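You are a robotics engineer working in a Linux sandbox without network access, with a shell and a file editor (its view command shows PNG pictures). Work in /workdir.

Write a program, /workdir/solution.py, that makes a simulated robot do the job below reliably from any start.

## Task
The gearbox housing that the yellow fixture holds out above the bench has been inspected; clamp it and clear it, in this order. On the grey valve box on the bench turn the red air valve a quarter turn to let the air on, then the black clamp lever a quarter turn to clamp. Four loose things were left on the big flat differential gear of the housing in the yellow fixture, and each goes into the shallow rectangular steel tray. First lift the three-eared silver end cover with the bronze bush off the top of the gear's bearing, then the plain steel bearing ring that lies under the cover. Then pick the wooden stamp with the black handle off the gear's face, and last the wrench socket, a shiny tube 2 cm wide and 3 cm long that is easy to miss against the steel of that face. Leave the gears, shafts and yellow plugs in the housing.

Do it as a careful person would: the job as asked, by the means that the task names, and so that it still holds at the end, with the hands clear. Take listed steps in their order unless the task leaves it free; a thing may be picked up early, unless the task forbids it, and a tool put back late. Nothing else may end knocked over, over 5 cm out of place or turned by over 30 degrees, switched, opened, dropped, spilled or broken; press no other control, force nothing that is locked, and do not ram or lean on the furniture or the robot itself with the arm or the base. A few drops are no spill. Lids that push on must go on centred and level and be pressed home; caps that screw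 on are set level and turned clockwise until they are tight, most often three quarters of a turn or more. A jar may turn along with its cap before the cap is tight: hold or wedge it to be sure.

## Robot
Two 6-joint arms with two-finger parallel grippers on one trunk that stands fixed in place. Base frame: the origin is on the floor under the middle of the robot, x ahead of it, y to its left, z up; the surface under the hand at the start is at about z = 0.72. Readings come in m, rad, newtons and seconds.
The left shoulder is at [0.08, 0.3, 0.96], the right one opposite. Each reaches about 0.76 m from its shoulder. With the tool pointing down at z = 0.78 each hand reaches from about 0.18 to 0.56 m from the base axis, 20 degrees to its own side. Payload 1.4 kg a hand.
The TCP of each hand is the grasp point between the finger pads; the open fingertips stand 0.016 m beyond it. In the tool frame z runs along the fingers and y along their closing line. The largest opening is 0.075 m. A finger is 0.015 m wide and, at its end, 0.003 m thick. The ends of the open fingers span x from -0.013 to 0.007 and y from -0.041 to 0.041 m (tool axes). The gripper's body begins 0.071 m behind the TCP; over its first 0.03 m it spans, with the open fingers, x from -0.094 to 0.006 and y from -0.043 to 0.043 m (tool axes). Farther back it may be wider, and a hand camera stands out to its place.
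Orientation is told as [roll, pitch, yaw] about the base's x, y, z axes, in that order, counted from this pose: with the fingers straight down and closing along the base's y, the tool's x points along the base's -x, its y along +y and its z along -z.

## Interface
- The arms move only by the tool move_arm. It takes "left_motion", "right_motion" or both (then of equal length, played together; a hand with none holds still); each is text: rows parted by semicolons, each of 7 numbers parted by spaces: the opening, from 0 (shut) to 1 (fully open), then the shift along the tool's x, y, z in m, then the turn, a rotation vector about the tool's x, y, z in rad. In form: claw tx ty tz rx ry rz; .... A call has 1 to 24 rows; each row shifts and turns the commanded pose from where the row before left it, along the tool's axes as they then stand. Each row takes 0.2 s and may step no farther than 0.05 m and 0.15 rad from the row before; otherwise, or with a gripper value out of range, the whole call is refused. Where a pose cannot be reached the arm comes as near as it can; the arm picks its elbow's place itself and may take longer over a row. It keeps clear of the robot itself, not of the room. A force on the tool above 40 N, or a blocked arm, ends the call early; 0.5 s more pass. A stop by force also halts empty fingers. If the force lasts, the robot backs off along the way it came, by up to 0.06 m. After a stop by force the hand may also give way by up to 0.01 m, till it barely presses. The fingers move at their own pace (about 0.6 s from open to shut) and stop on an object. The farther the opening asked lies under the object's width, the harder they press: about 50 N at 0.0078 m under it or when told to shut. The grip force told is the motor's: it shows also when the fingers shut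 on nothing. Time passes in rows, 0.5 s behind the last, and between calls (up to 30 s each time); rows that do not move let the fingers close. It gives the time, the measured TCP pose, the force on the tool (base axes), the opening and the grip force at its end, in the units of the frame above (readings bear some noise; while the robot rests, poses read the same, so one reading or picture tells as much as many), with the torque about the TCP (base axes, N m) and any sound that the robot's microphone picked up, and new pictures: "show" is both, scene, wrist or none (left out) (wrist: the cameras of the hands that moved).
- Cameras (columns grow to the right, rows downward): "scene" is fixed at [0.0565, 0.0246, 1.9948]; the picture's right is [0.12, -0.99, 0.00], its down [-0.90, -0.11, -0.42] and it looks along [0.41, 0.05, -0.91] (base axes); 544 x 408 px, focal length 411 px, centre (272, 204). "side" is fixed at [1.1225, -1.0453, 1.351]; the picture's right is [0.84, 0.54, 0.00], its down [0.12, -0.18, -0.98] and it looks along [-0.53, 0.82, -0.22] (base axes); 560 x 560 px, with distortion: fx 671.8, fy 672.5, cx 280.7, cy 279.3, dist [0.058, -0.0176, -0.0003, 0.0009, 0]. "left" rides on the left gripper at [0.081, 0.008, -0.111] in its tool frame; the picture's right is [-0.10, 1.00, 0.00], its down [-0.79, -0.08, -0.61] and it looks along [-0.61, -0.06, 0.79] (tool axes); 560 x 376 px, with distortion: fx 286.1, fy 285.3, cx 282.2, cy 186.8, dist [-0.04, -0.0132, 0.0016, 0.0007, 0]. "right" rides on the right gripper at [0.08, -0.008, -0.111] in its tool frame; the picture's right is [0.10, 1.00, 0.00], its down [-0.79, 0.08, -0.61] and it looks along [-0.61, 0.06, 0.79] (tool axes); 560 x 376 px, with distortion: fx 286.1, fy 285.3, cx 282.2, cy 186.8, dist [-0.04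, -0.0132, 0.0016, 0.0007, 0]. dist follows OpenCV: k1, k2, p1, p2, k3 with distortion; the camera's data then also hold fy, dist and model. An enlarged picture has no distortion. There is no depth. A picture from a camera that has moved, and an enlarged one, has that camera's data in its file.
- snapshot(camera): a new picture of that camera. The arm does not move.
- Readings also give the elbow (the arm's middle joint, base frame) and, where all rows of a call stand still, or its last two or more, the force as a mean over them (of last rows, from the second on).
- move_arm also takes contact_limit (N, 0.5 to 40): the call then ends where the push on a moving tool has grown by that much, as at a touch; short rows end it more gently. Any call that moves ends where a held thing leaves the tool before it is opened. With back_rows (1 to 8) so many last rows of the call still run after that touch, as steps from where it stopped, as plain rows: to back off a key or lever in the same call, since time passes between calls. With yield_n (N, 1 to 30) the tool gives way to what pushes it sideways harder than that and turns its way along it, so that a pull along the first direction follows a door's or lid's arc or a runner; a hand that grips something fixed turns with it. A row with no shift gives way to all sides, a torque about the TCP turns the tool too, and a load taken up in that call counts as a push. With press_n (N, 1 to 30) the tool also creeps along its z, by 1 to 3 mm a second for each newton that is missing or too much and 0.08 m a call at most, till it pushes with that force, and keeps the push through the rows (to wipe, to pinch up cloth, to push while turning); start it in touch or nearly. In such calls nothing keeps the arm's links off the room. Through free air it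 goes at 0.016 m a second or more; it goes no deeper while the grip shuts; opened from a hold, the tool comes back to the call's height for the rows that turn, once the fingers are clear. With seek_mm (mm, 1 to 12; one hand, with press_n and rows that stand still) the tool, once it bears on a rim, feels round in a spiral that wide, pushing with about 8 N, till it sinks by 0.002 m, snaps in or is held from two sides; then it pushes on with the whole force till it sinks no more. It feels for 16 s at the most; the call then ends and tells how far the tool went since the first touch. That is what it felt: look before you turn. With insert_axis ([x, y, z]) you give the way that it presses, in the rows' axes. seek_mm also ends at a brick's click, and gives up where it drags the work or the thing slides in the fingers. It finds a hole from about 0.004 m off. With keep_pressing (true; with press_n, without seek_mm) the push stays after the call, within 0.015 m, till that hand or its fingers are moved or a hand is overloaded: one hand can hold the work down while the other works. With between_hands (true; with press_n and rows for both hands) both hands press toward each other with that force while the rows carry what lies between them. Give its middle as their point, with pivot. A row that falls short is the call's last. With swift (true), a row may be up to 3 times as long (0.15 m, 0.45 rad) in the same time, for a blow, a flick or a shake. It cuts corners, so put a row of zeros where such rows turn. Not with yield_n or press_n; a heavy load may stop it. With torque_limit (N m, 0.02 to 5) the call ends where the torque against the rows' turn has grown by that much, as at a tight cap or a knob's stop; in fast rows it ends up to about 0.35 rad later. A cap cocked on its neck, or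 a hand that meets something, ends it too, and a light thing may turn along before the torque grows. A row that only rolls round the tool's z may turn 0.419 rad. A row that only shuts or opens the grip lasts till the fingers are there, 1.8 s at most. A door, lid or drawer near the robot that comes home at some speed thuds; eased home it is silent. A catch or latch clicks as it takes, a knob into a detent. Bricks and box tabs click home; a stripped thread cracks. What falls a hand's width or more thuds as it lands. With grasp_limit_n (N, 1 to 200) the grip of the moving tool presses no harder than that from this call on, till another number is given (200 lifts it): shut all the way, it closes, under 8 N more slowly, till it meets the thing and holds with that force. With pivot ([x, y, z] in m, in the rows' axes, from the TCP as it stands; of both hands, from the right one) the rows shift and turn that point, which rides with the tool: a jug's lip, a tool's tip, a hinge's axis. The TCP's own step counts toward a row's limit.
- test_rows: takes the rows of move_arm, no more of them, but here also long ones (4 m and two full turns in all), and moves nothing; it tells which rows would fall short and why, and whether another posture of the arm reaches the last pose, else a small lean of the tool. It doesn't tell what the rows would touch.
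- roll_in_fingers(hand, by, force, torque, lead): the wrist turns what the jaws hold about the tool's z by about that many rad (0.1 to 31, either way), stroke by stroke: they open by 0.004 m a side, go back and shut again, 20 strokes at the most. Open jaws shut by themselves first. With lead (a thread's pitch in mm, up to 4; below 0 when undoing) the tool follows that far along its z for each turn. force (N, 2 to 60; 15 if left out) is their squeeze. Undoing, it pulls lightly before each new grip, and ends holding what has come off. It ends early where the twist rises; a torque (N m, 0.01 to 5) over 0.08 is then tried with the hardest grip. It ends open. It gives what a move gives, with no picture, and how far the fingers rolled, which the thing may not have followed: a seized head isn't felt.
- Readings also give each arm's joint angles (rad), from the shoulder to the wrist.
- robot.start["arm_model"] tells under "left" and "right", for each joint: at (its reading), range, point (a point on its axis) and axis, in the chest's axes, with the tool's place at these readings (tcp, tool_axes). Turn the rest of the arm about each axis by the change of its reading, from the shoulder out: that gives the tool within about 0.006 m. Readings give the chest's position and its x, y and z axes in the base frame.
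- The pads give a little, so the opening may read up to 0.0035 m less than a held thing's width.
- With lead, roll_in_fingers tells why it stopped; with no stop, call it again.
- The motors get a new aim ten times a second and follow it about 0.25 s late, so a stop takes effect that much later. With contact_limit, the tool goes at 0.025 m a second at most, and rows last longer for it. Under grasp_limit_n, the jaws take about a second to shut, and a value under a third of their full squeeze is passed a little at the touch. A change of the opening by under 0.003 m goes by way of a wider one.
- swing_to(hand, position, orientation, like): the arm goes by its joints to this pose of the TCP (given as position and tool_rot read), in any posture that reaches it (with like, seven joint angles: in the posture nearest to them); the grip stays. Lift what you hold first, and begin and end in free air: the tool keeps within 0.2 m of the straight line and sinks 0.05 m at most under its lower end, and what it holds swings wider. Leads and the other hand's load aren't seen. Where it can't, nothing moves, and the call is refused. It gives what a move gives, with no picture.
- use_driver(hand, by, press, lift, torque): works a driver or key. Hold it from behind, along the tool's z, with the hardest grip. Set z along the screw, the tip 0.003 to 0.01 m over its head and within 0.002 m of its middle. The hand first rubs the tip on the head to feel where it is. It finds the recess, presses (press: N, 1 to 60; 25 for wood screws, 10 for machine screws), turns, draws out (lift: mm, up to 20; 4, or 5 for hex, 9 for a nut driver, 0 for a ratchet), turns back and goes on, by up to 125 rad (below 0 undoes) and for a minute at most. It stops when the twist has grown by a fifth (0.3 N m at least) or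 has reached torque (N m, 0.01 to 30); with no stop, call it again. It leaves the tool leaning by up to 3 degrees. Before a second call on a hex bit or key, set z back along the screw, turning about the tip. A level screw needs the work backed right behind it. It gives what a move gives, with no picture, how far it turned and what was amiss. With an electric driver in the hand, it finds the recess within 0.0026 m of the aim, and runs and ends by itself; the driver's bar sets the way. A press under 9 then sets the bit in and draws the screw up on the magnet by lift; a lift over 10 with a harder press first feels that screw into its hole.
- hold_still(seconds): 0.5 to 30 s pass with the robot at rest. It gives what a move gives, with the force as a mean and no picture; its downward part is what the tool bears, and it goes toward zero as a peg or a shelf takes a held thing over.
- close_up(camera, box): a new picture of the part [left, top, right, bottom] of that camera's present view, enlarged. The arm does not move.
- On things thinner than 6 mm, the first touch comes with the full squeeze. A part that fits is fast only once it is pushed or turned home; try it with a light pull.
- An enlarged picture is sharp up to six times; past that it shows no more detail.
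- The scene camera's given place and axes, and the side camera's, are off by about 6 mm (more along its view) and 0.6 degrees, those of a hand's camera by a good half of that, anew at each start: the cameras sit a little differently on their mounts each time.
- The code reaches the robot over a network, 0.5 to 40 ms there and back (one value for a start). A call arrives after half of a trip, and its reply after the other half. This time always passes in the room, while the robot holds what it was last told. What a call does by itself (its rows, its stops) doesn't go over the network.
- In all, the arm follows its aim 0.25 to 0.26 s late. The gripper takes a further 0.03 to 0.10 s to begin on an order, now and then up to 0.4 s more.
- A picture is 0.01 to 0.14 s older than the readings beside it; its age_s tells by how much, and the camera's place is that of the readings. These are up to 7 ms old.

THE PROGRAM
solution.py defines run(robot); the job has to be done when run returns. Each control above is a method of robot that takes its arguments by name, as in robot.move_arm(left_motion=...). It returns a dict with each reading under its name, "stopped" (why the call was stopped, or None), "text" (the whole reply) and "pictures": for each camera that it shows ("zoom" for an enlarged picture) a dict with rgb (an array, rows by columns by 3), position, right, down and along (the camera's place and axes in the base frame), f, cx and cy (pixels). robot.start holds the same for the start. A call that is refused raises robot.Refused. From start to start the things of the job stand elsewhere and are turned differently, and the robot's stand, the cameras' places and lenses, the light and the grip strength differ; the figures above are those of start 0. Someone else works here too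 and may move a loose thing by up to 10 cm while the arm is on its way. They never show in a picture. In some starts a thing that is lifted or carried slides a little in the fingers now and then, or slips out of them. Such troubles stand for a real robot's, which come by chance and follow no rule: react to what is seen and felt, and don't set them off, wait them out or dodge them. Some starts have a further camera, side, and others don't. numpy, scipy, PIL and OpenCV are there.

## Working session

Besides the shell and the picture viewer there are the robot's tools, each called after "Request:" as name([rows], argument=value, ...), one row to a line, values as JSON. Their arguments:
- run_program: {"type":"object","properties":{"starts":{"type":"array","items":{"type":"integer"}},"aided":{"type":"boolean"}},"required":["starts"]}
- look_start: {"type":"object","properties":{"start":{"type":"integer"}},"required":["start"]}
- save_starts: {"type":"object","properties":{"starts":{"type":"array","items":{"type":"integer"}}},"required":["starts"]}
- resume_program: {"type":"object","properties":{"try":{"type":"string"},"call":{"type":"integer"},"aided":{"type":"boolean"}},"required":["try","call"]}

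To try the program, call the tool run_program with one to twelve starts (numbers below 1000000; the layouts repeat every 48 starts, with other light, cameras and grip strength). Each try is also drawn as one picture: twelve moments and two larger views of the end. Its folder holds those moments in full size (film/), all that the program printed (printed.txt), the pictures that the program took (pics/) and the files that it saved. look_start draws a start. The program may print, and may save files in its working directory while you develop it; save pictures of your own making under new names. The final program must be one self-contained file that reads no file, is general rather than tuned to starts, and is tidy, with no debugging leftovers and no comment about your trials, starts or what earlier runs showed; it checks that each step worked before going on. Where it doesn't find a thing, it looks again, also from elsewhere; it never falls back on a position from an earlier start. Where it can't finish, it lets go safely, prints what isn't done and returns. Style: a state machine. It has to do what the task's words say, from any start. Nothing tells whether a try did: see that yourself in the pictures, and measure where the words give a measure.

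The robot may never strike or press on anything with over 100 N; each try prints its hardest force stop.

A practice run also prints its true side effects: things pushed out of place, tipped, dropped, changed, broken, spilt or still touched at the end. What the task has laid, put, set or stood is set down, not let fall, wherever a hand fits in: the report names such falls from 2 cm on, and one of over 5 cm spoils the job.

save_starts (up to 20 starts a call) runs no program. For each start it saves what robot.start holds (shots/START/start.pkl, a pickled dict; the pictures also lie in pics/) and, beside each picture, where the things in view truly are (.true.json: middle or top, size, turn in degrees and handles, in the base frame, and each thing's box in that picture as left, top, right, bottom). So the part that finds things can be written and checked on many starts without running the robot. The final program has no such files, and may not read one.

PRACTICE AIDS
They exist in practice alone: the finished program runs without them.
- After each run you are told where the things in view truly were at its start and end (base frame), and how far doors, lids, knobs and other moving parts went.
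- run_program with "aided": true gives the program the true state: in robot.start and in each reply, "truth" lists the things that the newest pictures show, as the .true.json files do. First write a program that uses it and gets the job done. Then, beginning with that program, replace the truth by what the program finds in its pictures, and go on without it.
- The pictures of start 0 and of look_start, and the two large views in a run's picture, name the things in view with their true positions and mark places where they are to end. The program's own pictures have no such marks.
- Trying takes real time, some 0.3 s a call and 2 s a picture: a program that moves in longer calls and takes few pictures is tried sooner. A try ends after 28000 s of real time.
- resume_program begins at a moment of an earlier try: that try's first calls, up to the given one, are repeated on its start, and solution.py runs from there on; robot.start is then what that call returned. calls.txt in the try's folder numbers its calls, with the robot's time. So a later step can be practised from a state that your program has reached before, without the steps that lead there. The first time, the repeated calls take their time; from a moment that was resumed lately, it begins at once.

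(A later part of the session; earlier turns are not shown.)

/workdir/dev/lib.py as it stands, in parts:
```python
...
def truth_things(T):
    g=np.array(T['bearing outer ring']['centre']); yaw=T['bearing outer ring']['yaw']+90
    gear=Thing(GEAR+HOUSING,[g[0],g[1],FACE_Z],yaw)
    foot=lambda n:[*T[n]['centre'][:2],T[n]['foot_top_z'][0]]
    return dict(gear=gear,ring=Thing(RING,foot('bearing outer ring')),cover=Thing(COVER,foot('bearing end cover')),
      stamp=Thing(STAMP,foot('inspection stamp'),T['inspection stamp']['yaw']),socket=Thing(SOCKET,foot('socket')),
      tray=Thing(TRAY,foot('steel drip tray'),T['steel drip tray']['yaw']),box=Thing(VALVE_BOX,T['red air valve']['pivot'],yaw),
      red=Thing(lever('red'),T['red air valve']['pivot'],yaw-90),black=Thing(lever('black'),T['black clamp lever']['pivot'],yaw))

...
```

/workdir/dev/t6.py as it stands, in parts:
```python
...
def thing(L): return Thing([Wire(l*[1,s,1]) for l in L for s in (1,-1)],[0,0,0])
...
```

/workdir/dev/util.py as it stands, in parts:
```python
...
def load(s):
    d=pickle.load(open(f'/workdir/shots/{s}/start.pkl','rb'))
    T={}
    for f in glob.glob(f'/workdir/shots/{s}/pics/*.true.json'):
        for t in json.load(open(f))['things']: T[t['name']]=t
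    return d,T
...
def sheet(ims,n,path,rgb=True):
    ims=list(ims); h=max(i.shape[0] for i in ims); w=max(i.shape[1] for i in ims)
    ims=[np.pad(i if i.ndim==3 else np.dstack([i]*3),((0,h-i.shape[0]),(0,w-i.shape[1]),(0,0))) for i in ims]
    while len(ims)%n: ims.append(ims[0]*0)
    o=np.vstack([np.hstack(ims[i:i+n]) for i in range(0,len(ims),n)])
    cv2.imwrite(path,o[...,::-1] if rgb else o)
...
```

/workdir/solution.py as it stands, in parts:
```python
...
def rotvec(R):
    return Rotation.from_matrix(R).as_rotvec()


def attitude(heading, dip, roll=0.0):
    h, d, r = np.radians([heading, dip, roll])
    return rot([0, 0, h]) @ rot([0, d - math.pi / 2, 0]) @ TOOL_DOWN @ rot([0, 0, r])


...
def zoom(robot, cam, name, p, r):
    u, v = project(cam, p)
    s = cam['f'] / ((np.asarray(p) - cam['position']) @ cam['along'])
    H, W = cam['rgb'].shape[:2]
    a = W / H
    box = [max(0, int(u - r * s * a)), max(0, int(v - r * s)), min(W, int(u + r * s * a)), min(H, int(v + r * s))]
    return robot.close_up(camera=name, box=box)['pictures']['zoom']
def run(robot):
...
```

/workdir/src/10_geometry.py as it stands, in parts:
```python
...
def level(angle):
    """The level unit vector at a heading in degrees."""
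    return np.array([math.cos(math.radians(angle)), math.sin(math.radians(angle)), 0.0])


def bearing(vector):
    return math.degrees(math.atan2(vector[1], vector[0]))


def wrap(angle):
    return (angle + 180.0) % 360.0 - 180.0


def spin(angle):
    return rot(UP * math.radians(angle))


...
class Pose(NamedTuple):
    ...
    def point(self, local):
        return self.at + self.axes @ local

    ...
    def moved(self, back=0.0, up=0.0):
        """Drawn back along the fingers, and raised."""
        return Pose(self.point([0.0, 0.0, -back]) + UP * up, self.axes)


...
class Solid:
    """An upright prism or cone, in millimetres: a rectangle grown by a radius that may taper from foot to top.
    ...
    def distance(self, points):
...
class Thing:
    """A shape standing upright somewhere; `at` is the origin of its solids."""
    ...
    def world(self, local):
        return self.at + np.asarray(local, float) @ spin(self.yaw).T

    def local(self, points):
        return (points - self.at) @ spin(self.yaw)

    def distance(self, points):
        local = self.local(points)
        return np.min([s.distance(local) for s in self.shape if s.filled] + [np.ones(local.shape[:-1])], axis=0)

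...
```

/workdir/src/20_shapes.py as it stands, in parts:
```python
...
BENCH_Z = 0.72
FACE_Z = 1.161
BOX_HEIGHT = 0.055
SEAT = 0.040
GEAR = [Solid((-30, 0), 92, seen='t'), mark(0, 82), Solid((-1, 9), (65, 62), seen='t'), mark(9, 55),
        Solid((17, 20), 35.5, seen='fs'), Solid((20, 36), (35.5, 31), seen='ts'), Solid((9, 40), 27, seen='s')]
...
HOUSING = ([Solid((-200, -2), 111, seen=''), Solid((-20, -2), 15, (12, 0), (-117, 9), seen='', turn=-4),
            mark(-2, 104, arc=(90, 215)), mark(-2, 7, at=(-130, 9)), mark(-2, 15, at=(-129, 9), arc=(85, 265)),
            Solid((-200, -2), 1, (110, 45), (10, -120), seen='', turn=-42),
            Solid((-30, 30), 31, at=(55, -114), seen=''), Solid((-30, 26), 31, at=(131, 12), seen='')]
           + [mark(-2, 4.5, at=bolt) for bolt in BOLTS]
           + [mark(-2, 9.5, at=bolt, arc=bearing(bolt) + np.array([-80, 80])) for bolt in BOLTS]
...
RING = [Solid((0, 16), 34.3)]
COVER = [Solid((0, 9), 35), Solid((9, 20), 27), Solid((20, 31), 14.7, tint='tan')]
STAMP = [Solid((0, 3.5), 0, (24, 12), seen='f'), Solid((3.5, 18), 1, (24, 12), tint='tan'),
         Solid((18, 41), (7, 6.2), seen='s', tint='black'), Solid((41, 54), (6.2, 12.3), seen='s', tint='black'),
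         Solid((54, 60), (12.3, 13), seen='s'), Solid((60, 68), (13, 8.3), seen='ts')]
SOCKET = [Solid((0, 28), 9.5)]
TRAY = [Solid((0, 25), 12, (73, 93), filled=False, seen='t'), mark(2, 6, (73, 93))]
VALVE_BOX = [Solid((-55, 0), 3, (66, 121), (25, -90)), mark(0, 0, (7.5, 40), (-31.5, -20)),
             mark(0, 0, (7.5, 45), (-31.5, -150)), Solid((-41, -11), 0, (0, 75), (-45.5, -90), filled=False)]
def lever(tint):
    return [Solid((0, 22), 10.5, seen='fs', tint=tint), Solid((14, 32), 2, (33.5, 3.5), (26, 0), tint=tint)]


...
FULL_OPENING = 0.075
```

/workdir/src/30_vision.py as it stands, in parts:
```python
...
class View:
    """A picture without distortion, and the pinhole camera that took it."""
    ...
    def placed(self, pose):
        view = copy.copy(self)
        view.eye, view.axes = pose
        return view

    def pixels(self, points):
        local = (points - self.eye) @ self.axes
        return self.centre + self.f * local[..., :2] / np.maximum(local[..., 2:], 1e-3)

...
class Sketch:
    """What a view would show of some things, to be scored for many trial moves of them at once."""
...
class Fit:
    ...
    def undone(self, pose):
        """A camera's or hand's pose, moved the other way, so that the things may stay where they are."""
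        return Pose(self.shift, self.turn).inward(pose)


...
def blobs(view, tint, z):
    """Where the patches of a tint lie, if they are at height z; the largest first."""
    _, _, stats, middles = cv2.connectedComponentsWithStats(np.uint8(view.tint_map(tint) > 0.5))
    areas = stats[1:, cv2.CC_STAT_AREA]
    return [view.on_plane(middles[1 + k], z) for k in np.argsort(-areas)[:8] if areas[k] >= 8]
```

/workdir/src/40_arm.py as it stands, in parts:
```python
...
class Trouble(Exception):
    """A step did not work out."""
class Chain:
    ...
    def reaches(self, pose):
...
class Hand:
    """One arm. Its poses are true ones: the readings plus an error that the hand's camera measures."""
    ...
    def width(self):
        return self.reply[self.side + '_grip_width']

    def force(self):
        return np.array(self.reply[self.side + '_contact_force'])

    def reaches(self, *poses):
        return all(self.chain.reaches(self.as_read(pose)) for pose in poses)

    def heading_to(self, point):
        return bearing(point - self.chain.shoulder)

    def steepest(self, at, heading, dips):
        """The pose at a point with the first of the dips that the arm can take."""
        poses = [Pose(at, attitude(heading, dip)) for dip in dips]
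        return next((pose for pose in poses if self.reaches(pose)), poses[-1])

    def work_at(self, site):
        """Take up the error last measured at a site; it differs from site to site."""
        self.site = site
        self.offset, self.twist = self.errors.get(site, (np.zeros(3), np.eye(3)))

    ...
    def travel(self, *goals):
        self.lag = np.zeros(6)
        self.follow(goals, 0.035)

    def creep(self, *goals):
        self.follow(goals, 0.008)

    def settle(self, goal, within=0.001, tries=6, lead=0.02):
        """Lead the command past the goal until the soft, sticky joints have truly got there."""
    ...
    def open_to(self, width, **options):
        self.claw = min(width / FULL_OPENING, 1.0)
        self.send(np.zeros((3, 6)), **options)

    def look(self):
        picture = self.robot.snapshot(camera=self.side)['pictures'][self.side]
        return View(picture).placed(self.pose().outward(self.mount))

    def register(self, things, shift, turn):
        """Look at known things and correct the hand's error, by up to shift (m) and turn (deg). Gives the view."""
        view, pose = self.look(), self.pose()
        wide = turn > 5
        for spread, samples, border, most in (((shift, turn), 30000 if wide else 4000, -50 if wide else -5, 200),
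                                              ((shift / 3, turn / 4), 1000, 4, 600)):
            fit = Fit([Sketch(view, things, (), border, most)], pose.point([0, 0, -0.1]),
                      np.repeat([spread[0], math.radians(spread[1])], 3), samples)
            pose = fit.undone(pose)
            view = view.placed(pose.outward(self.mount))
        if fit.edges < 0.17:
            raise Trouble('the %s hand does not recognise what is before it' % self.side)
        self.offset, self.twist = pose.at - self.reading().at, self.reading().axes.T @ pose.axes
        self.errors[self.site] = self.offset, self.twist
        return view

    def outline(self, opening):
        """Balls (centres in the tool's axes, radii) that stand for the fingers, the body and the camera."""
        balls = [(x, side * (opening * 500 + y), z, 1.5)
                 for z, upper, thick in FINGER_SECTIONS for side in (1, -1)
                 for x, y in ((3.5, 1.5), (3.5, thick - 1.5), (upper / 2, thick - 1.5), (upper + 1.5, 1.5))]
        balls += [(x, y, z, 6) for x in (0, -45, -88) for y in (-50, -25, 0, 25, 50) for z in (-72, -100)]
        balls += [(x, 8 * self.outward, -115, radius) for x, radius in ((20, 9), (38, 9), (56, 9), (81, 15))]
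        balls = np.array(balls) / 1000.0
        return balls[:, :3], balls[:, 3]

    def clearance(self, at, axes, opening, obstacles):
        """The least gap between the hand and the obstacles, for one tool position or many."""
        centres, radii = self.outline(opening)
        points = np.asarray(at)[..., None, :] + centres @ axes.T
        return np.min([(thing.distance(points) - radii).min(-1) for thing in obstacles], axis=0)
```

View /tmp/v/a.png

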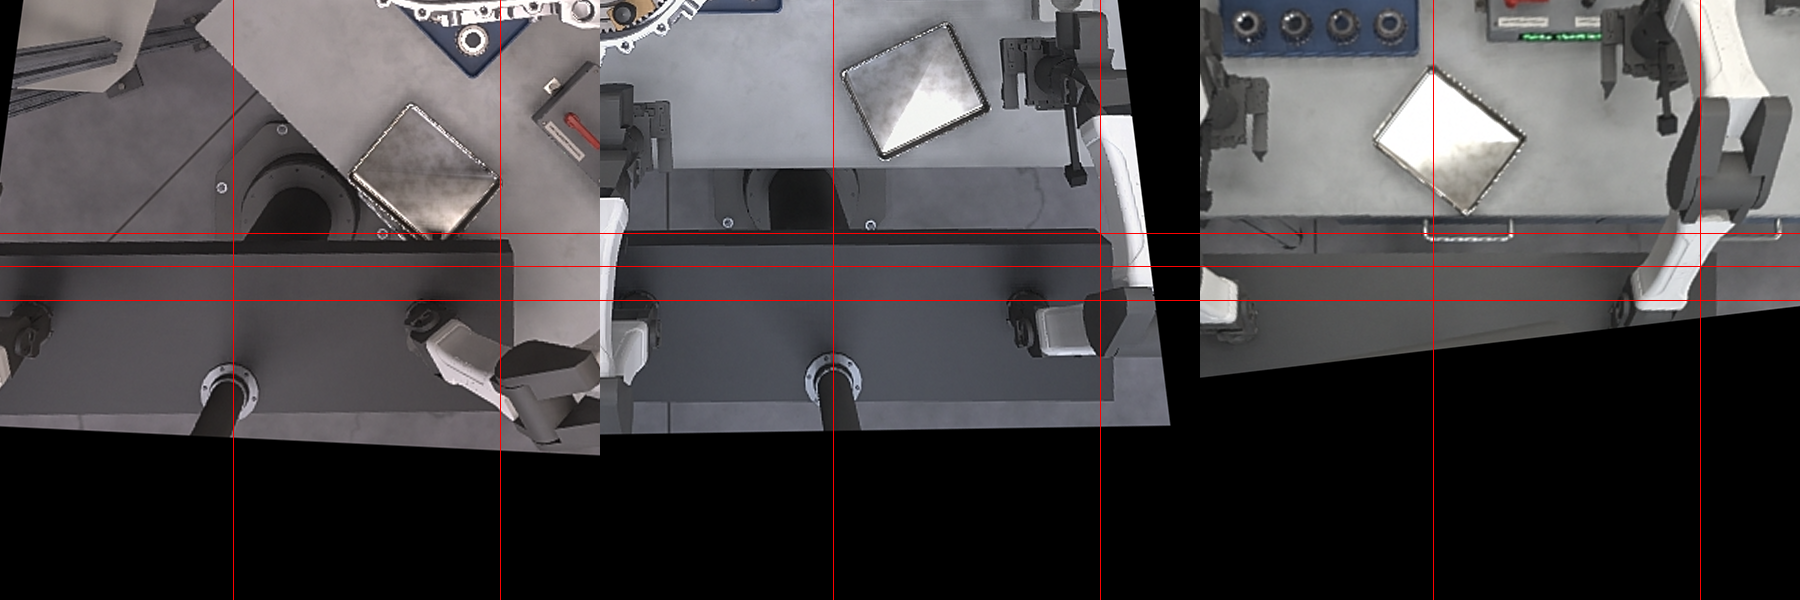

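```bash
cd /workdir; cat > src/50_job.py <<'E'


# ---------------------------------------------------------------- the job

class Part:
    """A loose thing to be cleared, and how to hold it: all lengths in metres."""

    def __init__(self, name, shape, hold, opening, width, radius, corner):
        self.name, self.shape = name, shape
        self.hold = hold        # height above its foot at which the fingers cross its axis
        self.opening = opening  # of the jaws as they come in
        self.width = width      # of the jaws when they hold it
        self.radius = radius    # of the room it needs in the tray
        self.corner = corner    # of the tray that it goes to
        self.thing = None       # where it stands now
        self.done = False


class Job:
    """A state machine: each state does one step, checks it, and returns the next state."""

    def __init__(self, robot):
        self.robot = robot
        self.hands = [Hand(robot, 'left'), Hand(robot, 'right')]
        self.scene = View(robot.start['pictures']['scene'])
        self.cover = Part('end cover', COVER, 0.0165, 0.069, 0.054, 0.047, (1, 1))
        self.ring = Part('bearing ring', RING, 0.009, 0.075, 0.067, 0.035, (-1, -1))
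        self.stamp = Part('stamp', STAMP, 0.052, 0.050, 0.024, 0.028, (1, -1))
        self.socket = Part('socket', SOCKET, 0.020, 0.042, 0.021, 0.012, (-1, 1))
        self.parts = [self.cover, self.ring, self.stamp, self.socket]
        self.turned = []
        self.gear = self.box = self.tray = self.levers = None
        self.hand = self.turner = self.picker = self.grip = self.corners = None

    # ---- looking

    def overview(self):
        self.scene = View(self.robot.snapshot(camera='scene')['pictures']['scene'])
        return self.scene

    def close_up(self, point, radius):
        half = radius * self.scene.f / np.linalg.norm(point - self.scene.eye) * self.scene.size / self.scene.size[1]
        corner = np.clip(self.scene.pixels(point) - half, 0, self.scene.size - 2 * half)
        box = [int(value) for value in (*corner, *(corner + 2 * half))]
        return View(self.robot.close_up(camera='scene', box=box)['pictures']['zoom'])

    def find_box(self):
        found = []
        for blob in blobs(self.scene, 'red', BENCH_Z + BOX_HEIGHT + 0.025):
            box = Thing(VALVE_BOX, blob - UP * 0.025)
            things = [box, Thing(lever('red'), box.at, -90), Thing(lever('black'), box.world(BLACK_PIVOT))]
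            found.append(seek([self.scene], things, 0.035, 100, samples=5000))
        things, fit = max(found, key=lambda pair: pair[1].edges, default=(None, None))
        if not found or fit.edges < 0.3:
            raise Trouble('the valve box is not in sight')
        (self.box, *self.levers), _ = seek([self.close_up(things[0].world([0.02, -0.09, 0]), 0.16)], things, 0.008, 8)

    def find_gear(self):
        at = np.array([0.6, 0.0, FACE_Z])
        things = [Thing(GEAR, at), Thing(RING, at + UP * SEAT), Thing(COVER, at + UP * (SEAT + 0.016))]
        (gear, ring, cover), fit = seek([self.scene], things, (0.3, 0.6), samples=40000)
        if fit.edges < 0.2:
            raise Trouble('the gear is not in sight')
        view = self.close_up(gear.at, 0.17)
        things = [Thing(GEAR + HOUSING, gear.at, self.box.yaw), ring, cover]
        (self.gear, self.ring.thing, self.cover.thing), _ = seek([view], things, 0.006, 20, samples=4000)

    def find_tray(self):
        """Near where it was seen last, or else anywhere on the bench."""
        searches = [(self.tray, 0.12, 20000)] if self.tray else []
        for guess, reach, samples in searches + [(Thing(TRAY, [0.42, 0, BENCH_Z]), (0.3, 0.6), 100000)]:
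            (tray,), fit = seek([self.scene], [guess], reach, 90, samples=samples)
            if fit.edges > 0.3:
                return self.move_tray(tray)
        raise Trouble('the tray is not in sight')

    def move_tray(self, tray):
        """What lies in the tray has gone along with it."""
        if self.tray:
            tray.yaw = self.tray.yaw + wrap(2 * (tray.yaw - self.tray.yaw)) / 2
            for part in self.parts:
                if part.done:
                    part.thing = Thing(part.shape, tray.world(self.tray.local(part.thing.at)),
                                       part.thing.yaw + tray.yaw - self.tray.yaw)
        self.tray = tray

    def on_gear(self, but=None):
        return [self.gear] + [p.thing for p in self.parts if p.thing and not p.done and p is not but]

    def find_on_gear(self, part, views):
        """The cover and the ring on the bearing, the others anywhere on the face."""
        if part in (self.cover, self.ring):
            (part.thing,), fit = seek(views, [part.thing], 0.008, 0, self.on_gear(part))
            return fit.edges

        def on_face(points):
            return np.abs(np.linalg.norm(points - self.gear.at, axis=1) - 0.078) < 0.018

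        (thing,), _ = seek(views, [Thing(part.shape, self.gear.at)], 0.096, 90 * (part is self.stamp),
                           samples=30000, allowed=on_face)
        (part.thing,), fit = seek(views, [thing], 0.004, 10 * (part is self.stamp), self.on_gear(part))
        return fit.edges

    # ---- ways

    def part(self):
        return next((part for part in self.parts if not part.done), None)

    def before_gear(self, z):
        """A pose in the free column of air between the robot and the housing."""
        heading = self.picker.heading_to(self.gear.at)
        at = self.gear.at - level(heading) * np.interp(z, [1.15, 1.27], [0.26, 0.23])
        dip = np.interp(z, [0.93, 1.27], [60, 30])
        return self.picker.steepest(np.r_[at[:2], z], heading, dip + np.array([0, -4, 6, -8, 12, -12, -16]))

    def above_tray(self):
        heading = self.picker.heading_to(self.tray.at)
        return self.picker.steepest(self.tray.at - level(heading) * 0.02 + UP * 0.15, heading, (62, 56, 70, 50, 78, 44))

    def plan_grip(self, part):
        """The reachable way to hold a part that leaves the most room round the fingers and the camera."""
        hand, middle = self.picker, part.thing.at + UP * part.hold
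        straight, plans = hand.heading_to(middle), []
        for swing, dip in itertools.product(range(-60, 61, 4), range(0, 46, 3)):
            pose = Pose(middle, attitude(straight + swing, dip)).moved(back=SHORT)
            way = np.array([pose.moved(back).at for back in (0, 0.015, 0.03, 0.05)])
            gap = hand.clearance(way, pose.axes, part.opening, self.on_gear(part)).min()
            plans.append((min(gap, 0.012) + 1e-4 * dip - 5e-5 * abs(swing), gap, pose))
        for _, gap, pose in sorted(plans, key=lambda plan: -plan[0]):
            if gap > -0.002 and hand.reaches(pose.moved(up=0.008), pose.moved(back=0.05, up=0.015)):
                return pose
        raise Trouble('there is no room to take the %s' % part.name)

    def plan_place(self, part):
        """The reachable pose, towards the part's corner of the tray, that leaves room round the part and the hand."""
        hand, tray = self.picker, self.tray
        straight = hand.heading_to(tray.at)
        if self.corners is None:
            self.corners = np.sign(level(straight) @ spin(tray.yaw))[:2]
        laid = [Thing(TRAY_WALLS, tray.at, tray.yaw)] + [p.thing for p in self.parts if p.done]
        obstacles = laid + [self.box, *self.levers, SHOULDERS]
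        spots = np.array([(x, y, TRAY_FLOOR) for x in np.arange(-0.06, 0.061, 0.006)
                          for y in np.arange(-0.08, 0.081, 0.008)])
        room = np.min([thing.distance(tray.world(spots) + UP * 0.005) for thing in laid], axis=0) - part.radius
        merits = np.minimum(room, 0.012) + 0.06 * spots[:, :2] @ (self.corners * part.corner)
        best = np.argsort(-merits)[:25]
        plans = []
        for swing, dip in itertools.product(range(-45, 46, 15), range(36, 85, 4)):
            axes = attitude(straight + swing, dip)
            centres, radii = hand.outline(part.opening)
            hang = -((centres + [0, 0, -SHORT]) @ axes[2] - radii)
            height = max(part.hold, hang[:-4].max())
            if height - hang[-4:].max() > 0.003:
                places = tray.world(spots[best]) + UP * height - axes[:, 2] * SHORT
                gaps = hand.clearance(places, axes, part.opening, obstacles)
                plans += [(merit + min(gap, 0.008) - 2e-4 * dip - 3e-5 * abs(swing), Pose(at, axes))
                          for merit, gap, at in zip(merits[best], gaps, places)]
        for _, pose in sorted(plans, key=lambda plan: -plan[0])[:800]:
            if hand.reaches(pose, pose.moved(up=0.06)):
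                return pose
        raise Trouble('the tray is out of reach')

    def holding(self, part):
        return abs(self.picker.width() - part.width) < 0.007

    # ---- states

    def survey(self):
        self.find_box()
        self.find_gear()
        self.find_tray()
        self.turner, self.picker = (min(self.hands, key=lambda hand: np.linalg.norm(hand.chain.shoulder - at))
                                    for at in (self.box.world(BLACK_PIVOT / 2), self.gear.at))
        return self.turn_lever

    def view_levers(self, shift, turn):
        hand, middle = self.turner, self.box.world(BLACK_PIVOT / 2)
        heading = hand.heading_to(middle)
        hand.travel(hand.steepest(middle - level(heading) * 0.04 + UP * 0.12, heading, (58, 54, 50, 46, 42)))
        return hand.register([self.box, *self.levers], shift, turn)

    def turn_lever(self):
        """Push the next lever round to its stop with the shut fingers: the red one to the back, the black one right."""
        hand = self.hand = self.turner
        index = len(self.turned)
        name, sense, stop = (('red air valve', 1, 0), ('black clamp lever', -1, -90))[index]
        if hand.site != 'levers':
            hand.work_at('levers')
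            hand.open_to(0.0)
            self.view_levers(0.035, 10)
        handle = self.levers[index]
        home = Thing(handle.shape, handle.at, self.box.yaw + stop)
        heading = hand.heading_to(handle.at)
        axes = hand.steepest(handle.at + level(heading) * 0.05 + UP * 0.05, heading, (66, 62, 58, 54, 50, 46)).axes
        angles = handle.yaw + sense * np.arange(-60, sense * wrap(home.yaw - handle.yaw) + 10, 2)
        arc = np.array([handle.at + level(angle) * 0.046 + UP * 0.009 - axes[:, 2] * 0.013 for angle in angles])
        first = max(np.argmax(hand.clearance(arc, axes, 0.0, [handle]) < 0.010) - 1, 0)
        last = first + np.argmax(hand.clearance(arc[first:], axes, 0.0, [home]) < 0.0) + 3
        way = [Pose(at, axes) for at in arc[first:last + 1]]
        hand.travel(way[0].moved(up=0.05))
        hand.settle(way[0].moved(up=0.05), 0.002, 3)
        hand.creep(way[0])
        for goal in way[::-7][::-1]:
            hand.creep(goal)
            hand.settle(goal, 0.003 if goal is way[-1] else 0.008, 5, 0.055)
        hand.lag /= 2
        hand.creep(way[-min(len(way), 8)])
        hand.travel(way[-min(len(way), 8)].moved(up=0.06))
        hand.travel(hand.steepest(self.box.world(BLACK_PIVOT / 2) + UP * 0.12, heading, (58, 54, 50, 46, 42)))
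        view = hand.register([self.box], 0.008, 2)
        (self.levers[index],), fit = seek([view, self.overview()], [handle], 0.0, 110)
        if fit.tint < 0.3 or abs(wrap(self.levers[index].yaw - home.yaw)) > 4:
            raise Trouble('the %s has not reached its stop' % name)
        self.turned.append(name)
        return self.turn_lever if len(self.turned) < 2 else self.leave_levers

    def leave_levers(self):
        hand = self.turner
        heading = hand.outward * 50
        hand.work_at(None)
        hand.claw = 1.0
        if hand is not self.picker:
            hand.travel(Pose(hand.chain.shoulder + level(heading) * 0.3 + UP * 0.02, attitude(heading, 80)))
        return self.view_gear

    def view_gear(self):
        """Rise before the housing and find the parts that are still on the gear."""
        hand = self.hand = self.picker
        part, known = self.part(), 'gear' in hand.errors
        low = [self.before_gear(z) for z in (0.95, 1.1) if hand.pose().at[2] < z + 0.03]
        hand.work_at('gear')
        hand.claw = part.opening / FULL_OPENING
        hand.travel(*low, self.before_gear(1.27))
        self.overview()
        above = self.close_up(self.gear.at, 0.13)
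        for other in (self.cover, self.ring, self.stamp):
            if not other.done:
                self.find_on_gear(other, [above])
        view = hand.register(self.on_gear(self.socket), *((0.008, 2) if known else (0.03, 11)))
        self.find_on_gear(self.socket, [above, view])
        self.errors_far = hand.errors['gear']
        return self.approach

    def aim(self, part, axes, shift, turn):
        """The grip pose after a new look at the gear and at the part on it."""
        view = self.picker.register(self.on_gear(), shift, turn)
        (part.thing,), fit = seek([view], [part.thing], 0.003, 3 * (part is self.stamp), self.on_gear(part), 500)
        if fit.edges < 0.15:
            raise Trouble('the %s is not where it was' % part.name)
        return Pose(part.thing.at + UP * part.hold, axes).moved(back=SHORT)

    def approach(self):
        hand, part = self.picker, self.part()
        grip = self.plan_grip(part)
        hand.travel(grip.moved(back=0.09, up=0.02))
        hand.creep(grip.moved(back=0.05, up=0.008))
        hand.settle(grip.moved(back=0.05, up=0.008), 0.002, 3)
        grip = self.aim(part, grip.axes, 0.008, 2.5)
        hand.creep(grip.moved(back=0.028, up=0.003))
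        hand.settle(grip.moved(back=0.028, up=0.003))
        self.grip = self.aim(part, grip.axes, 0.004, 1)
        return self.take

    def take(self):
        hand, part = self.picker, self.part()
        hand.settle(self.grip.moved(back=0.022, up=0.002))
        hand.creep(self.grip)
        hand.settle(self.grip, 0.0012, 3)
        hand.open_to(0.0)
        if not self.holding(part):
            raise Trouble('the fingers did not get the %s' % part.name)
        hand.creep(self.grip.moved(up=0.014), self.grip.moved(back=0.03, up=0.024))
        hand.travel(self.grip.moved(back=0.11, up=0.025), self.before_gear(1.24))
        return self.carry

    def carry(self):
        hand, part = self.picker, self.part()
        known = 'tray' in hand.errors
        hand.work_at('tray')
        hand.travel(self.before_gear(1.1), self.before_gear(0.95))
        self.overview()
        self.find_tray()
        hand.travel(self.above_tray())
        hand.register([self.tray, self.box, *self.levers], *((0.012, 3) if known else (0.035, 10)))
        if not self.holding(part):
            raise Trouble('the %s has left the fingers' % part.name)
        return self.lay_down

    def lay_down(self):
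        hand, part = self.picker, self.part()
        place = self.plan_place(part)
        hand.travel(place.moved(up=0.065))
        hand.settle(place.moved(up=0.065), 0.002, 3)
        hand.register([self.tray, self.box, *self.levers], 0.012, 3)
        hand.creep(place.moved(up=0.045))
        hand.settle(place.moved(up=0.045), 0.002, 3)
        hand.creep(place.moved(up=-0.002))
        hand.open_to(part.opening)
        hand.creep(place.moved(back=0.01, up=0.035))
        hand.travel(place.moved(back=0.03, up=0.09), self.above_tray())
        middle = place.point([0, 0, SHORT])
        turned = bearing(place.axes[:, 2]) - bearing(self.grip.axes[:, 2])
        guess = Thing(part.shape, np.r_[middle[:2], BENCH_Z + TRAY_FLOOR], part.thing.yaw + turned)
        view = hand.register([self.tray, self.box, *self.levers], 0.012, 3)
        (part.thing,), fit = seek([view], [guess], 0.03, 30 * (part is self.stamp))
        part.done = True
        return self.view_gear if self.part() else self.withdraw

    def withdraw(self):
        self.picker.work_at(None)
        self.picker.claw = 1.0
        self.picker.travel(self.before_gear(0.95))

    def run(self):
        state = self.survey
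        while state:
            state = state()


def run(robot):
    Job(robot).run()
E
cat >> src/20_shapes.py <<'E'
SHORT = 0.007  # the TCP stays this far short of a held thing's axis, which spares the camera some room
BLACK_PIVOT = np.array([0.0, -0.125, 0.0])
TRAY_FLOOR = 0.002
TRAY_WALLS = [Solid((0, 25), 1, half, at, seen='') for side in (1, -1)
              for half, at in (((2, 104), (82 * side, 0)), ((84, 2), (0, 102 * side)))]
SHOULDERS = Thing([Solid((820, 905), 10, (125, 420), (50, 0), seen='')], np.zeros(3))
E
python - <<'E'
s=open('/workdir/src/40_arm.py').read()
s=s.replace("        balls += [(x, 8 * self.outward, -115","        balls += [(-40, 0, z, 40) for z in (-140, -180, -220)]\n        balls += [(x, 8 * self.outward, -115")
open('/workdir/src/40_arm.py','w').write(s)
E
cat > dev/debug.py <<'E'


# ================================================================ development logging
import time as _time, traceback as _tb
np.set_printoptions(suppress=True, linewidth=220, precision=1)
_S = {'n': 0, 'truth': {}, 't0': _time.time(), 'job': None, 'sim': 0}
_NAMES = {id(COVER): 'bearing end cover', id(RING): 'bearing outer ring', id(STAMP): 'inspection stamp', id(SOCKET): 'socket', id(TRAY): 'steel drip tray'}

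def _log(*a): print('[%5.1f]' % _S['sim'], *a, flush=True)

def _save(view, things, tag, others=()):
    _S['n'] += 1
    s = 2 if view.size[0] == 560 else 1.5
    im = cv2.resize(view.rgb, None, fx=s, fy=s, interpolation=cv2.INTER_CUBIC)
    for u, v in np.rint((view.pixels(Sketch(view, things, others, 0, 3000).pairs[:, 0]) + .5) * s - .5).astype(int):
        im[v, max(u - 1, 0):u + 1] = (255, 0, 0)
    if view.size[0] == 560: im = im[::-1, ::-1].copy()
    cv2.putText(im, '%d %s' % (_S['n'], tag), (6, im.shape[0] - 8), 0, 0.7, (255, 255, 0), 2)
    cv2.imwrite('d%03d.jpg' % _S['n'], im[..., ::-1])
    return _S['n']

_fit = Fit.__init__
def _f(self, *a, **k):
    _fit(self, *a, **k); _S['fit'] = self
Fit.__init__ = _f

_seek = seek
def seek(views, things, *a, **k):
    out, fit = _seek(views, things, *a, **k)
    name = _NAMES.get(id(things[0].shape), 'other%d' % len(things[0].shape))
    n = [_save(v, out, name) for v in views if v.size[0] == 560 or v.f > 600]
    _log('  seek', name, n, 'at', out[0].at[:2] * 1000, 'yaw %.0f' % out[0].yaw, 'moved', (out[0].at - things[0].at)[:2] * 1000, 'e %.2f t %.2f' % (fit.edges, fit.tint))
    return out, fit

_reg = Hand.register
def _r(self, things, *a, **k):
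    before = self.offset.copy()
    try:
        view = _reg(self, things, *a, **k)
    finally:
        f = _S['fit']; v = f.sketches[0].view
        n = _save(v.placed(f.undone(Pose(v.eye, v.axes))), things, 'reg %s %.2f' % (self.site, f.edges))
        _log('  register', self.site, n, a, 'e %.2f' % f.edges, 'offset', self.offset * 1000, 'change', (self.offset - before) * 1000, 'twist', np.degrees(rotvec(self.twist)))
    return view
Hand.register = _r

_settle = Hand.settle
def _s(self, goal, *a, **k):
    _S['trace'] = [((goal.at - self.pose().at) * 1000).round().astype(int).tolist()]
    out = _settle(self, goal, *a, **k)
    _log('  settle', goal.at * 1000, 'n', len(_S['trace']) - 1, _S['trace'][0], '->', (goal.at - self.pose().at) * 1000, 'lag', self.lag[:3] * 1000, 'F', self.force())
    return out
Hand.settle = _s

_send = Hand.send
def _se(self, rows, **k):
    try: _send(self, rows, **k)
    finally:
        _S['sim'] = self.reply['time_s']; _S.setdefault('trace', []).append(0)
        if self.reply.get('sound') or self.reply.get('sounds'): _log('  SOUND', self.reply.get('sound'), self.reply.get('sounds'))
        if self.reply['stopped']: _log('  STOP', self.reply['text'][:900])
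        if not np.any(rows): _log('  jaws', self.claw, self.width(), 'F', self.force())
Hand.send = _se

class _Robot:
    def __init__(self, r): self._r = r
    def __getattr__(self, k):
        f = getattr(self._r, k)
        if k not in ('snapshot', 'close_up'): return f
        def g(**kw):
            out = f(**kw)
            for t in out.get('truth') or []:
                if t['name'] in list(_NAMES.values()) + ['red air valve', 'black clamp lever']:
                    c = np.array(t['centre']); old = _S['truth'].get(t['name'])
                    if old is None or np.linalg.norm(c - old) > 0.0015:
                        _log('    TRUTH', t['name'], c * 1000, t.get('yaw'), t.get('foot_top_z')); _S['truth'][t['name']] = c
            return out
        return g

def _wrap(name):
    f = getattr(Job, name)
    def g(self, *a):
        if not name.startswith('plan'): _log('STATE', name, getattr(self.part(), 'name', ''), 'real %.0f' % (_time.time() - _S['t0']))
        try: out = f(self, *a)
        except Trouble as e:
            _log('TROUBLE', e); raise
        if name.startswith('plan') and isinstance(out, Pose):
            obs = self.on_gear(a[0]) if name == 'plan_grip' else [Thing(TRAY_WALLS, self.tray.at, self.tray.yaw), self.box, SHOULDERS] + [p.thing for p in self.parts if p.done]
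            _log('  ' + name, out.at * 1000, 'heading %.0f dip %.0f' % (bearing(out.axes[:, 2]), -math.degrees(math.asin(out.axes[2, 2]))), 'gap %.1f' % (1000 * self.picker.clearance(out.at, out.axes, a[0].opening, obs)), 'local', self.tray.local(out.at) * 1000 if name == 'plan_place' else '')
        return out
    g.__name__ = name
    setattr(Job, name, g)
import inspect as _inspect
for _n, _m in list(vars(Job).items()):
    if _n.startswith('plan') or _n in ('survey', 'turn_lever', 'leave_levers', 'view_gear', 'approach', 'take', 'carry', 'lay_down', 'withdraw', 'recover', 'search', 'check_tray', 'fetch', 'give_up', 'check_lever', 'view_tray'): _wrap(_n)

_run = run
def run(robot):
    try: _run(_Robot(robot))
    except Exception: _tb.print_exc(); print(_tb.format_exc())
    _log('END real %.0f' % (_time.time() - _S['t0']))
E
cat > mk.sh <<'E'
#!/bin/sh
cd /workdir
if [ "$1" = final ]; then cat src/*.py > solution.py; else cat src/*.py dev/debug.py > solution.py; fi
python -m py_compile solution.py && wc -l solution.py
E
chmod +x mk.sh; ./mk.sh; cd dev; python - <<'E'
from lib import *
class R: pass
r=R(); r.start=load(0)[0]
h=Hand(r,'left'); c=h.chain
print(((c.points-c.tool.at)@c.tool.axes*1000).round(), h.mount.at, c.shoulder)
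E
```

```text
971 solution.py
[[ 247.   -1.  -35.]
 [ 226.   -1.  -76.]
 [ 189.   -2. -337.]
 [ -44.   -0. -240.]
 [ -84.    0. -166.]
 [ -44.   -0. -131.]] [ 0.0864  0.0072 -0.1125] [0.0799 0.3001 0.96  ]
```

Request:
run_program(starts=[0], aided=true)

```text
start 0: the program ran to its end; ended at 67 s after 57 calls; force stops 0; side effects: none; picture: runs/011_start0/film.png
truly, at the start (base frame, m): red air valve middle [0.58, -0.146, 0.794], turned to 0.0 degrees (shut 0.0, open 90.0); black clamp lever middle [0.596, -0.255, 0.794], turned to 90.0 degrees (shut 0.0, open 90.0); bearing end cover middle [0.63, 0.246, 1.227], turned -90.0 degrees; steel drip tray middle [0.365, -0.03, 0.732], turned -38.0 degrees; bearing outer ring middle [0.627, 0.249, 1.209], turned -90.0 degrees; inspection stamp middle [0.558, 0.208, 1.195], turned -59.0 degrees; socket middle [0.565, 0.29, 1.175], turned -90.0 degrees; taper roller bearing middle [0.56, 0.31, 0.735], turned -90.0 degrees; taper roller bearing middle [0.56, 0.23, 0.735], turned -60.0 degrees; taper roller bearing middle [0.56, 0.15, 0.735], turned -30.0 degrees; blue parts tray middle [0.61, 0.19, 0.729], turned -90.0 degrees; plugs drawer middle [0.386, -0.07, 0.597], slid to 0.0 (shut 0.0, open 0.36); taper roller bearing middle [0.56, 0.07, 0.735], turned 0.0 degrees; bolts drawer middle [0.386, -0.57, 0.597], slid to 0.0 (shut 0.0, open 0.36); differential gear middle [0.627, 0.249, 1.111], turned -39.0 degrees; gauge plunger middle [0.64, -0.63, 0.801], slid to -0.0 (shut 0.0, open 0.037)
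truly, at the end (base frame, m): red air valve middle [0.596, -0.13, 0.794], turned to 90.0 degrees (shut 0.0, open 90.0); black clamp lever middle [0.58, -0.271, 0.794], turned to -0.0 degrees (shut 0.0, open 90.0); bearing end cover middle [0.63, 0.246, 1.227], turned -90.0 degrees; steel drip tray middle [0.365, -0.03, 0.732], turned -38.0 degrees; bearing outer ring middle [0.627, 0.249, 1.209], turned -90.0 degrees; inspection stamp middle [0.558, 0.209, 1.195], turned -59.0 degrees; socket middle [0.565, 0.29, 1.175], turned -90.0 degrees; taper roller bearing middle [0.56, 0.31, 0.735], turned -90.0 degrees; taper roller bearing middle [0.56, 0.23, 0.735], turned -60.0 degrees; taper roller bearing middle [0.56, 0.07, 0.735], turned 0.0 degrees; taper roller bearing middle [0.56, 0.15, 0.735], turned -30.0 degrees; blue parts tray middle [0.61, 0.19, 0.729], turned -90.0 degrees; plugs drawer middle [0.386, -0.07, 0.597], slid to 0.0 (shut 0.0, open 0.36); steel spacer middle [0.78, 0.075, 0.729], turned -92.0 degrees; short-pinion output shaft middle [0.682, 0.135, 1.082], turned -22.0 degrees; yellow dust plug middle [0.743, 0.053, 1.151], turned -66.0 degrees
truly, parts that move: red air valve turns from 0 (shut) to 90 (open) degrees: 0 at the start, 0 to 90 on the way, 90 at the end; black clamp lever turns from 0 (shut) to 90 (open) degrees: 90 at the start, -0 to 90 on the way, -0 at the end; plugs drawer slides from 0 (shut) to 360 (open) mm: 0 at the start, 0 to 0 on the way, 0 at the end; bolts drawer slides from 0 (shut) to 360 (open) mm: 0 at the start, 0 to 0 on the way, 0 at the end; gauge plunger slides from 0 (shut) to 37 (open) mm: -0 at the start, -0 to -0 on the way, -0 at the end; gauge lifting lever turns from 0 (shut) to 60 (open) degrees: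 -0 at the start, -0 to -0 on the way, -0 at the end
 STATE turn_lever end cover real 45
[ 38.8]   settle [ 627.5 -229.2  845.9] n 1 [0, -3, -6] -> [ 0.4  0.6 -0.1] lag [-0.4 -2.6 -5.7] F [-8.6  0.1 -0.4]
[ 42.1]   settle [ 632.6 -237.3  795.9] n 0 [0, 0, 2] -> [0.1 0.5 1.9] lag [-0.4 -2.6 -5.7] F [-8.  -1.2  0.1]
[ 43.2]   settle [ 636.3 -247.9  795.9] n 0 [0, -1, 1] -> [-0.1 -1.1  0.9] lag [-0.4 -2.6 -5.7] F [-7.9 -0.6  1. ]
[ 47.8]   settle [ 637.3 -259.1  795.9] n 3 [1, -11, 0] -> [ 0.  -7.9 -0.5] lag [  0.  -32.4  -6.4] F [-0.9  6.6  2.2]
[ 51.6]   settle [ 635.6 -270.2  795.9] n 2 [-5, 24, 1] -> [3.8 2.2 2. ] lag [-4.7  1.1 -1.5] F [-2.6 -1.  -0.1]
[ 52.7]   settle [ 631.3 -280.5  795.9] n 0 [0, -5, 4] -> [ 0.3 -5.5  4.4] lag [-4.7  1.1 -1.5] F [ 7.8  1.  -1.1]
[ 55.0]   settle [ 624.6 -289.5  795.9] n 1 [-6, -12, 2] -> [-0.   0.9 -1. ] lag [-10.5 -10.9   0.5] F [ 6.   1.4 -0.9]
[ 56.1]   settle [ 615.9 -296.6  795.9] n 0 [1, 5, 0] -> [ 0.9  4.5 -0.1] lag [-10.5 -10.9   0.5] F [ 8.   1.  -1.3]
[ 62.2]   settle [ 605.7 -301.4  795.9] n 5 [-8, 2, -3] -> [-5.3  0.3 -4.6] lag [-43.6  -3.7 -18.4] F [12.3  0.1 -1. ]
[ 66.8]     TRUTH black clamp lever [ 580. -271.  794.] None None
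[ 66.8]   register levers 6 (0.008, 2) e 0.95 offset [15.3 -6.6 -8.6] change [ 0.  -1.2 -0.4] twist [-0.3  3.4 -0. ]
[ 66.8]   seek other2 [7] at [ 596.6 -257.2] yaw 10 moved [0. 0.] e 0.11 t 0.42
[ 66.8] TROUBLE the black clamp lever has not reached its stop
Traceback (most recent call last):
  File "solution.py", line 969, in run
    try: _run(_Robot(robot))
         ~~~~^^^^^^^^^^^^^^^
  File "solution.py", line 870, in run
    Job(robot).run()
    ~~~~~~~~~~~~~~^^
  File "solution.py", line 866, in run
    state = state()
  File "solution.py", line 954, in g
    try: out = f(self, *a)
               ~^^^^^^^^^^
  File "solution.py", line 762, in turn_lever
    raise Trouble('the %s has not reached its stop' % name)
<run_path>.Trouble: the black clamp lever has not reached its stop
Traceback (most recent call last):
  File "solution.py", line 969, in run
    try: _run(_Robot(robot))
         ~~~~^^^^^^^^^^^^^^^
  File "solution.py", line 870, in run
    Job(robot).run()
    ~~~~~~~~~~~~~~^^
  File "solution.py", line 866, in run
    state = state()
  File "solution.py", line 954, in g
    try: out = f(self, *a)
               ~^^^^^^^^^^
  File "solution.py", line 762, in turn_lever
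    raise Trouble('the %s has not reached its stop' % name)
<run_path>.Trouble: the black clamp lever has not reached its stop

[ 66.8] END real 78
```

```bash
cd /workdir; wc -l src/*; cat > dev/sh.py <<'E'
import sys,cv2,glob,numpy as np
from util import sheet
run=sys.argv[1]; ns=[int(a) for a in sys.argv[2].split(',')]; cols=int(sys.argv[3]) if len(sys.argv)>3 else 3; sc=float(sys.argv[4]) if len(sys.argv)>4 else 0.55
d=glob.glob(f'/workdir/runs/{run}')[0]
ims=[cv2.resize(cv2.imread(glob.glob(f'{d}/**/d{n:03d}.jpg',recursive=True)[0]),None,fx=sc,fy=sc,interpolation=cv2.INTER_AREA) for n in ns]
sheet(ims,cols,'/tmp/v/a.png',rgb=False)
E
head -40 runs/011_start0/printed.txt | cut -c1-200; ls runs/011_start0; cd dev; python sh.py 011_start0 1,2,3,5,6,7
```

```text
  154 src/10_geometry.py
   52 src/20_shapes.py
  162 src/30_vision.py
  181 src/40_arm.py
  321 src/50_job.py
  870 total
[  0.0] STATE survey end cover real 1
[  0.0]   seek other4 [] at [ 874.3 -565.9] yaw -42 moved [15.8 12.8] e 0.11 t 0.44
[  0.0]   seek other4 [] at [ 596.5 -131.6] yaw 0 moved [ 1.8 19.4] e 0.48 t 0.90
[  0.0]   seek other4 [] at [1254.4 -138. ] yaw -100 moved [14.5 -6.3] e 0.16 t 0.52
[  0.0]   seek other4 [] at [1308.5 -591.6] yaw -95 moved [ 9.1 -5.6] e 0.14 t 0.19
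[  0.0]     TRUTH red air valve [ 580. -146.  794.] None None
[  0.0]     TRUTH black clamp lever [ 596. -255.  794.] None None
[  0.0]     TRUTH bearing end cover [ 630.  246. 1227.] -90.0 [1.217, 1.237]
[  0.0]     TRUTH steel drip tray [365. -30. 732.] -38.0 [0.72, 0.745]
[  0.0]     TRUTH bearing outer ring [ 627.  249. 1209.] -90.0 [1.201, 1.217]
[  0.0]     TRUTH inspection stamp [ 558.  208. 1195.] -59.0 [1.161, 1.229]
[  0.0]     TRUTH socket [ 565.  290. 1175.] -90.0 [1.161, 1.189]
[  0.0]   seek other4 [1] at [ 596.1 -132.2] yaw 0 moved [-0.4 -0.7] e 0.58 t 0.97
[  0.0]   seek other7 [] at [643.1 252.3] yaw 0 moved [ 43.1 252.3] e 0.30 t 0.74
[  0.0]   seek other39 [2] at [640.7 253.2] yaw -1 moved [-2.4  1. ] e 0.31 t 0.63
[  0.0]   seek steel drip tray [] at [379.5 -29.9] yaw -38 moved [-40.5 -29.9] e 0.65 t 0.00
[  0.0] STATE turn_lever end cover real 8
[  6.2]   jaws 0.0 0.0002 F [-0.2  0.1  0.7]
[  8.1]   register levers 3 (0.035, 10) e 0.74 offset [15.2 -6.9 -6.9] change [15.2 -6.9 -6.9] twist [-0.2  3.   0.4]
[ 11.1]   settle [ 562.1 -170.5  845.5] n 1 [-2, 2, -7] -> [-0.3  0.3 -0.3] lag [-1.9  1.5 -6.8] F [-0.9 -0.2  1.9]
[ 14.2]   settle [ 567.5 -174.1  795.5] n 0 [3, -2, 4] -> [ 3.1 -1.6  3.6] lag [-1.9  1.5 -6.8] F [-6.3 -1.7  0.7]
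[ 15.3]   settle [ 577.8 -178.4  795.5] n 0 [6, -3, 3] -> [ 5.8 -3.5  2.7] lag [-1.9  1.5 -6.8] F [-11.6  -2.6   2.6]
[ 17.8]   settle [ 588.9 -180.1  795.5] n 1 [16, -4, 3] -> [ 2.4 -3.7  2.1] lag [14.3 -2.7 -4.1] F [0.  1.3 2.7]
[ 18.9]   settle [ 600.  -179.1  795.5] n 0 [-6, 0, 3] -> [-5.8  0.1  3. ] lag [14.3 -2.7 -4.1] F [-8.7 -1.4  2.1]
[ 20.1]   settle [ 610.6 -175.4  795.5] n 0 [-7, 1, 2] -> [-6.6  1.1  2.3] lag [14.3 -2.7 -4.1] F [-8.3 -1.6  2. ]
[ 22.3]   settle [ 620.  -169.2  795.5] n 1 [-12, 3, 1] -> [-2.7  1.8  2.1] lag [ 2.1  0.  -3.1] F [-4.4 -0.8 -0.5]
[ 23.5]   settle [ 627.6 -161.   795.5] n 0 [1, 6, -3] -> [ 0.6  6.2 -2.5] lag [ 2.1  0.  -3.1] F [-10.3  -3.8   1.7]
[ 25.7]   settle [ 633.  -151.2  795.5] n 1 [3, 9, -2] -> [-4.7 -0.4 -3. ] lag [ 4.8  9.3 -5.4] F [ 0.4 -1.1  1.5]
[ 31.8]   settle [ 635.9 -140.3  795.5] n 5 [-4, 5, -2] -> [-3.7  2.8 -2.2] lag [-16.2  28.6 -15.1] F [ 4.5 -4.3  1.6]
[ 35.7]     TRUTH red air valve [ 596. -130.  794.] None None
[ 35.7]   register levers 4 (0.008, 2) e 0.84 offset [15.3 -5.3 -8.2] change [ 0.1  1.6 -1.3] twist [-0.7  3.6  0.3]
[ 35.7]   seek other2 [5] at [ 596.1 -132.2] yaw 0 moved [0. 0.] e 0.60 t 0.99
[ 35.7] STATE turn_lever end cover real 45
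[ 38.8]   settle [ 627.5 -229.2  845.9] n 1 [0, -3, -6] -> [ 0.4  0.6 -0.1] lag [-0.4 -2.6 -5.7] F [-8.6  0.1 -0.4]
[ 42.1]   settle [ 632.6 -237.3  795.9] n 0 [0, 0, 2] -> [0.1 0.5 1.9] lag [-0.4 -2.6 -5.7] F [-8.  -1.2  0.1]
[ 43.2]   settle [ 636.3 -247.9  795.9] n 0 [0, -1, 1] -> [-0.1 -1.1  0.9] lag [-0.4 -2.6 -5.7] F [-7.9 -0.6  1. ]
[ 47.8]   settle [ 637.3 -259.1  795.9] n 3 [1, -11, 0] -> [ 0.  -7.9 -0.5] lag [  0.  -32.4  -6.4] F [-0.9  6.6  2.2]
[ 51.6]   settle [ 635.6 -270.2  795.9] n 2 [-5, 24, 1] -> [3.8 2.2 2. ] lag [-4.7  1.1 -1.5] F [-2.6 -1.  -0.1]
[ 52.7]   settle [ 631.3 -280.5  795.9] n 0 [0, -5, 4] -> [ 0.3 -5.5  4.4] lag [-4.7  1.1 -1.5] F [ 7.8  1.  -1.1]
[ 55.0]   settle [ 624.6 -289.5  795.9] n 1 [-6, -12, 2] -> [-0.   0.9 -1. ] lag [-10.5 -10.9   0.5] F [ 6.   1.4 -0.9]
calls.txt
d001.jpg
d002.jpg
d003.jpg
d004.jpg
d005.jpg
d006.jpg
d007.jpg
film
film.png
pics
printed.txt
solution.py
```

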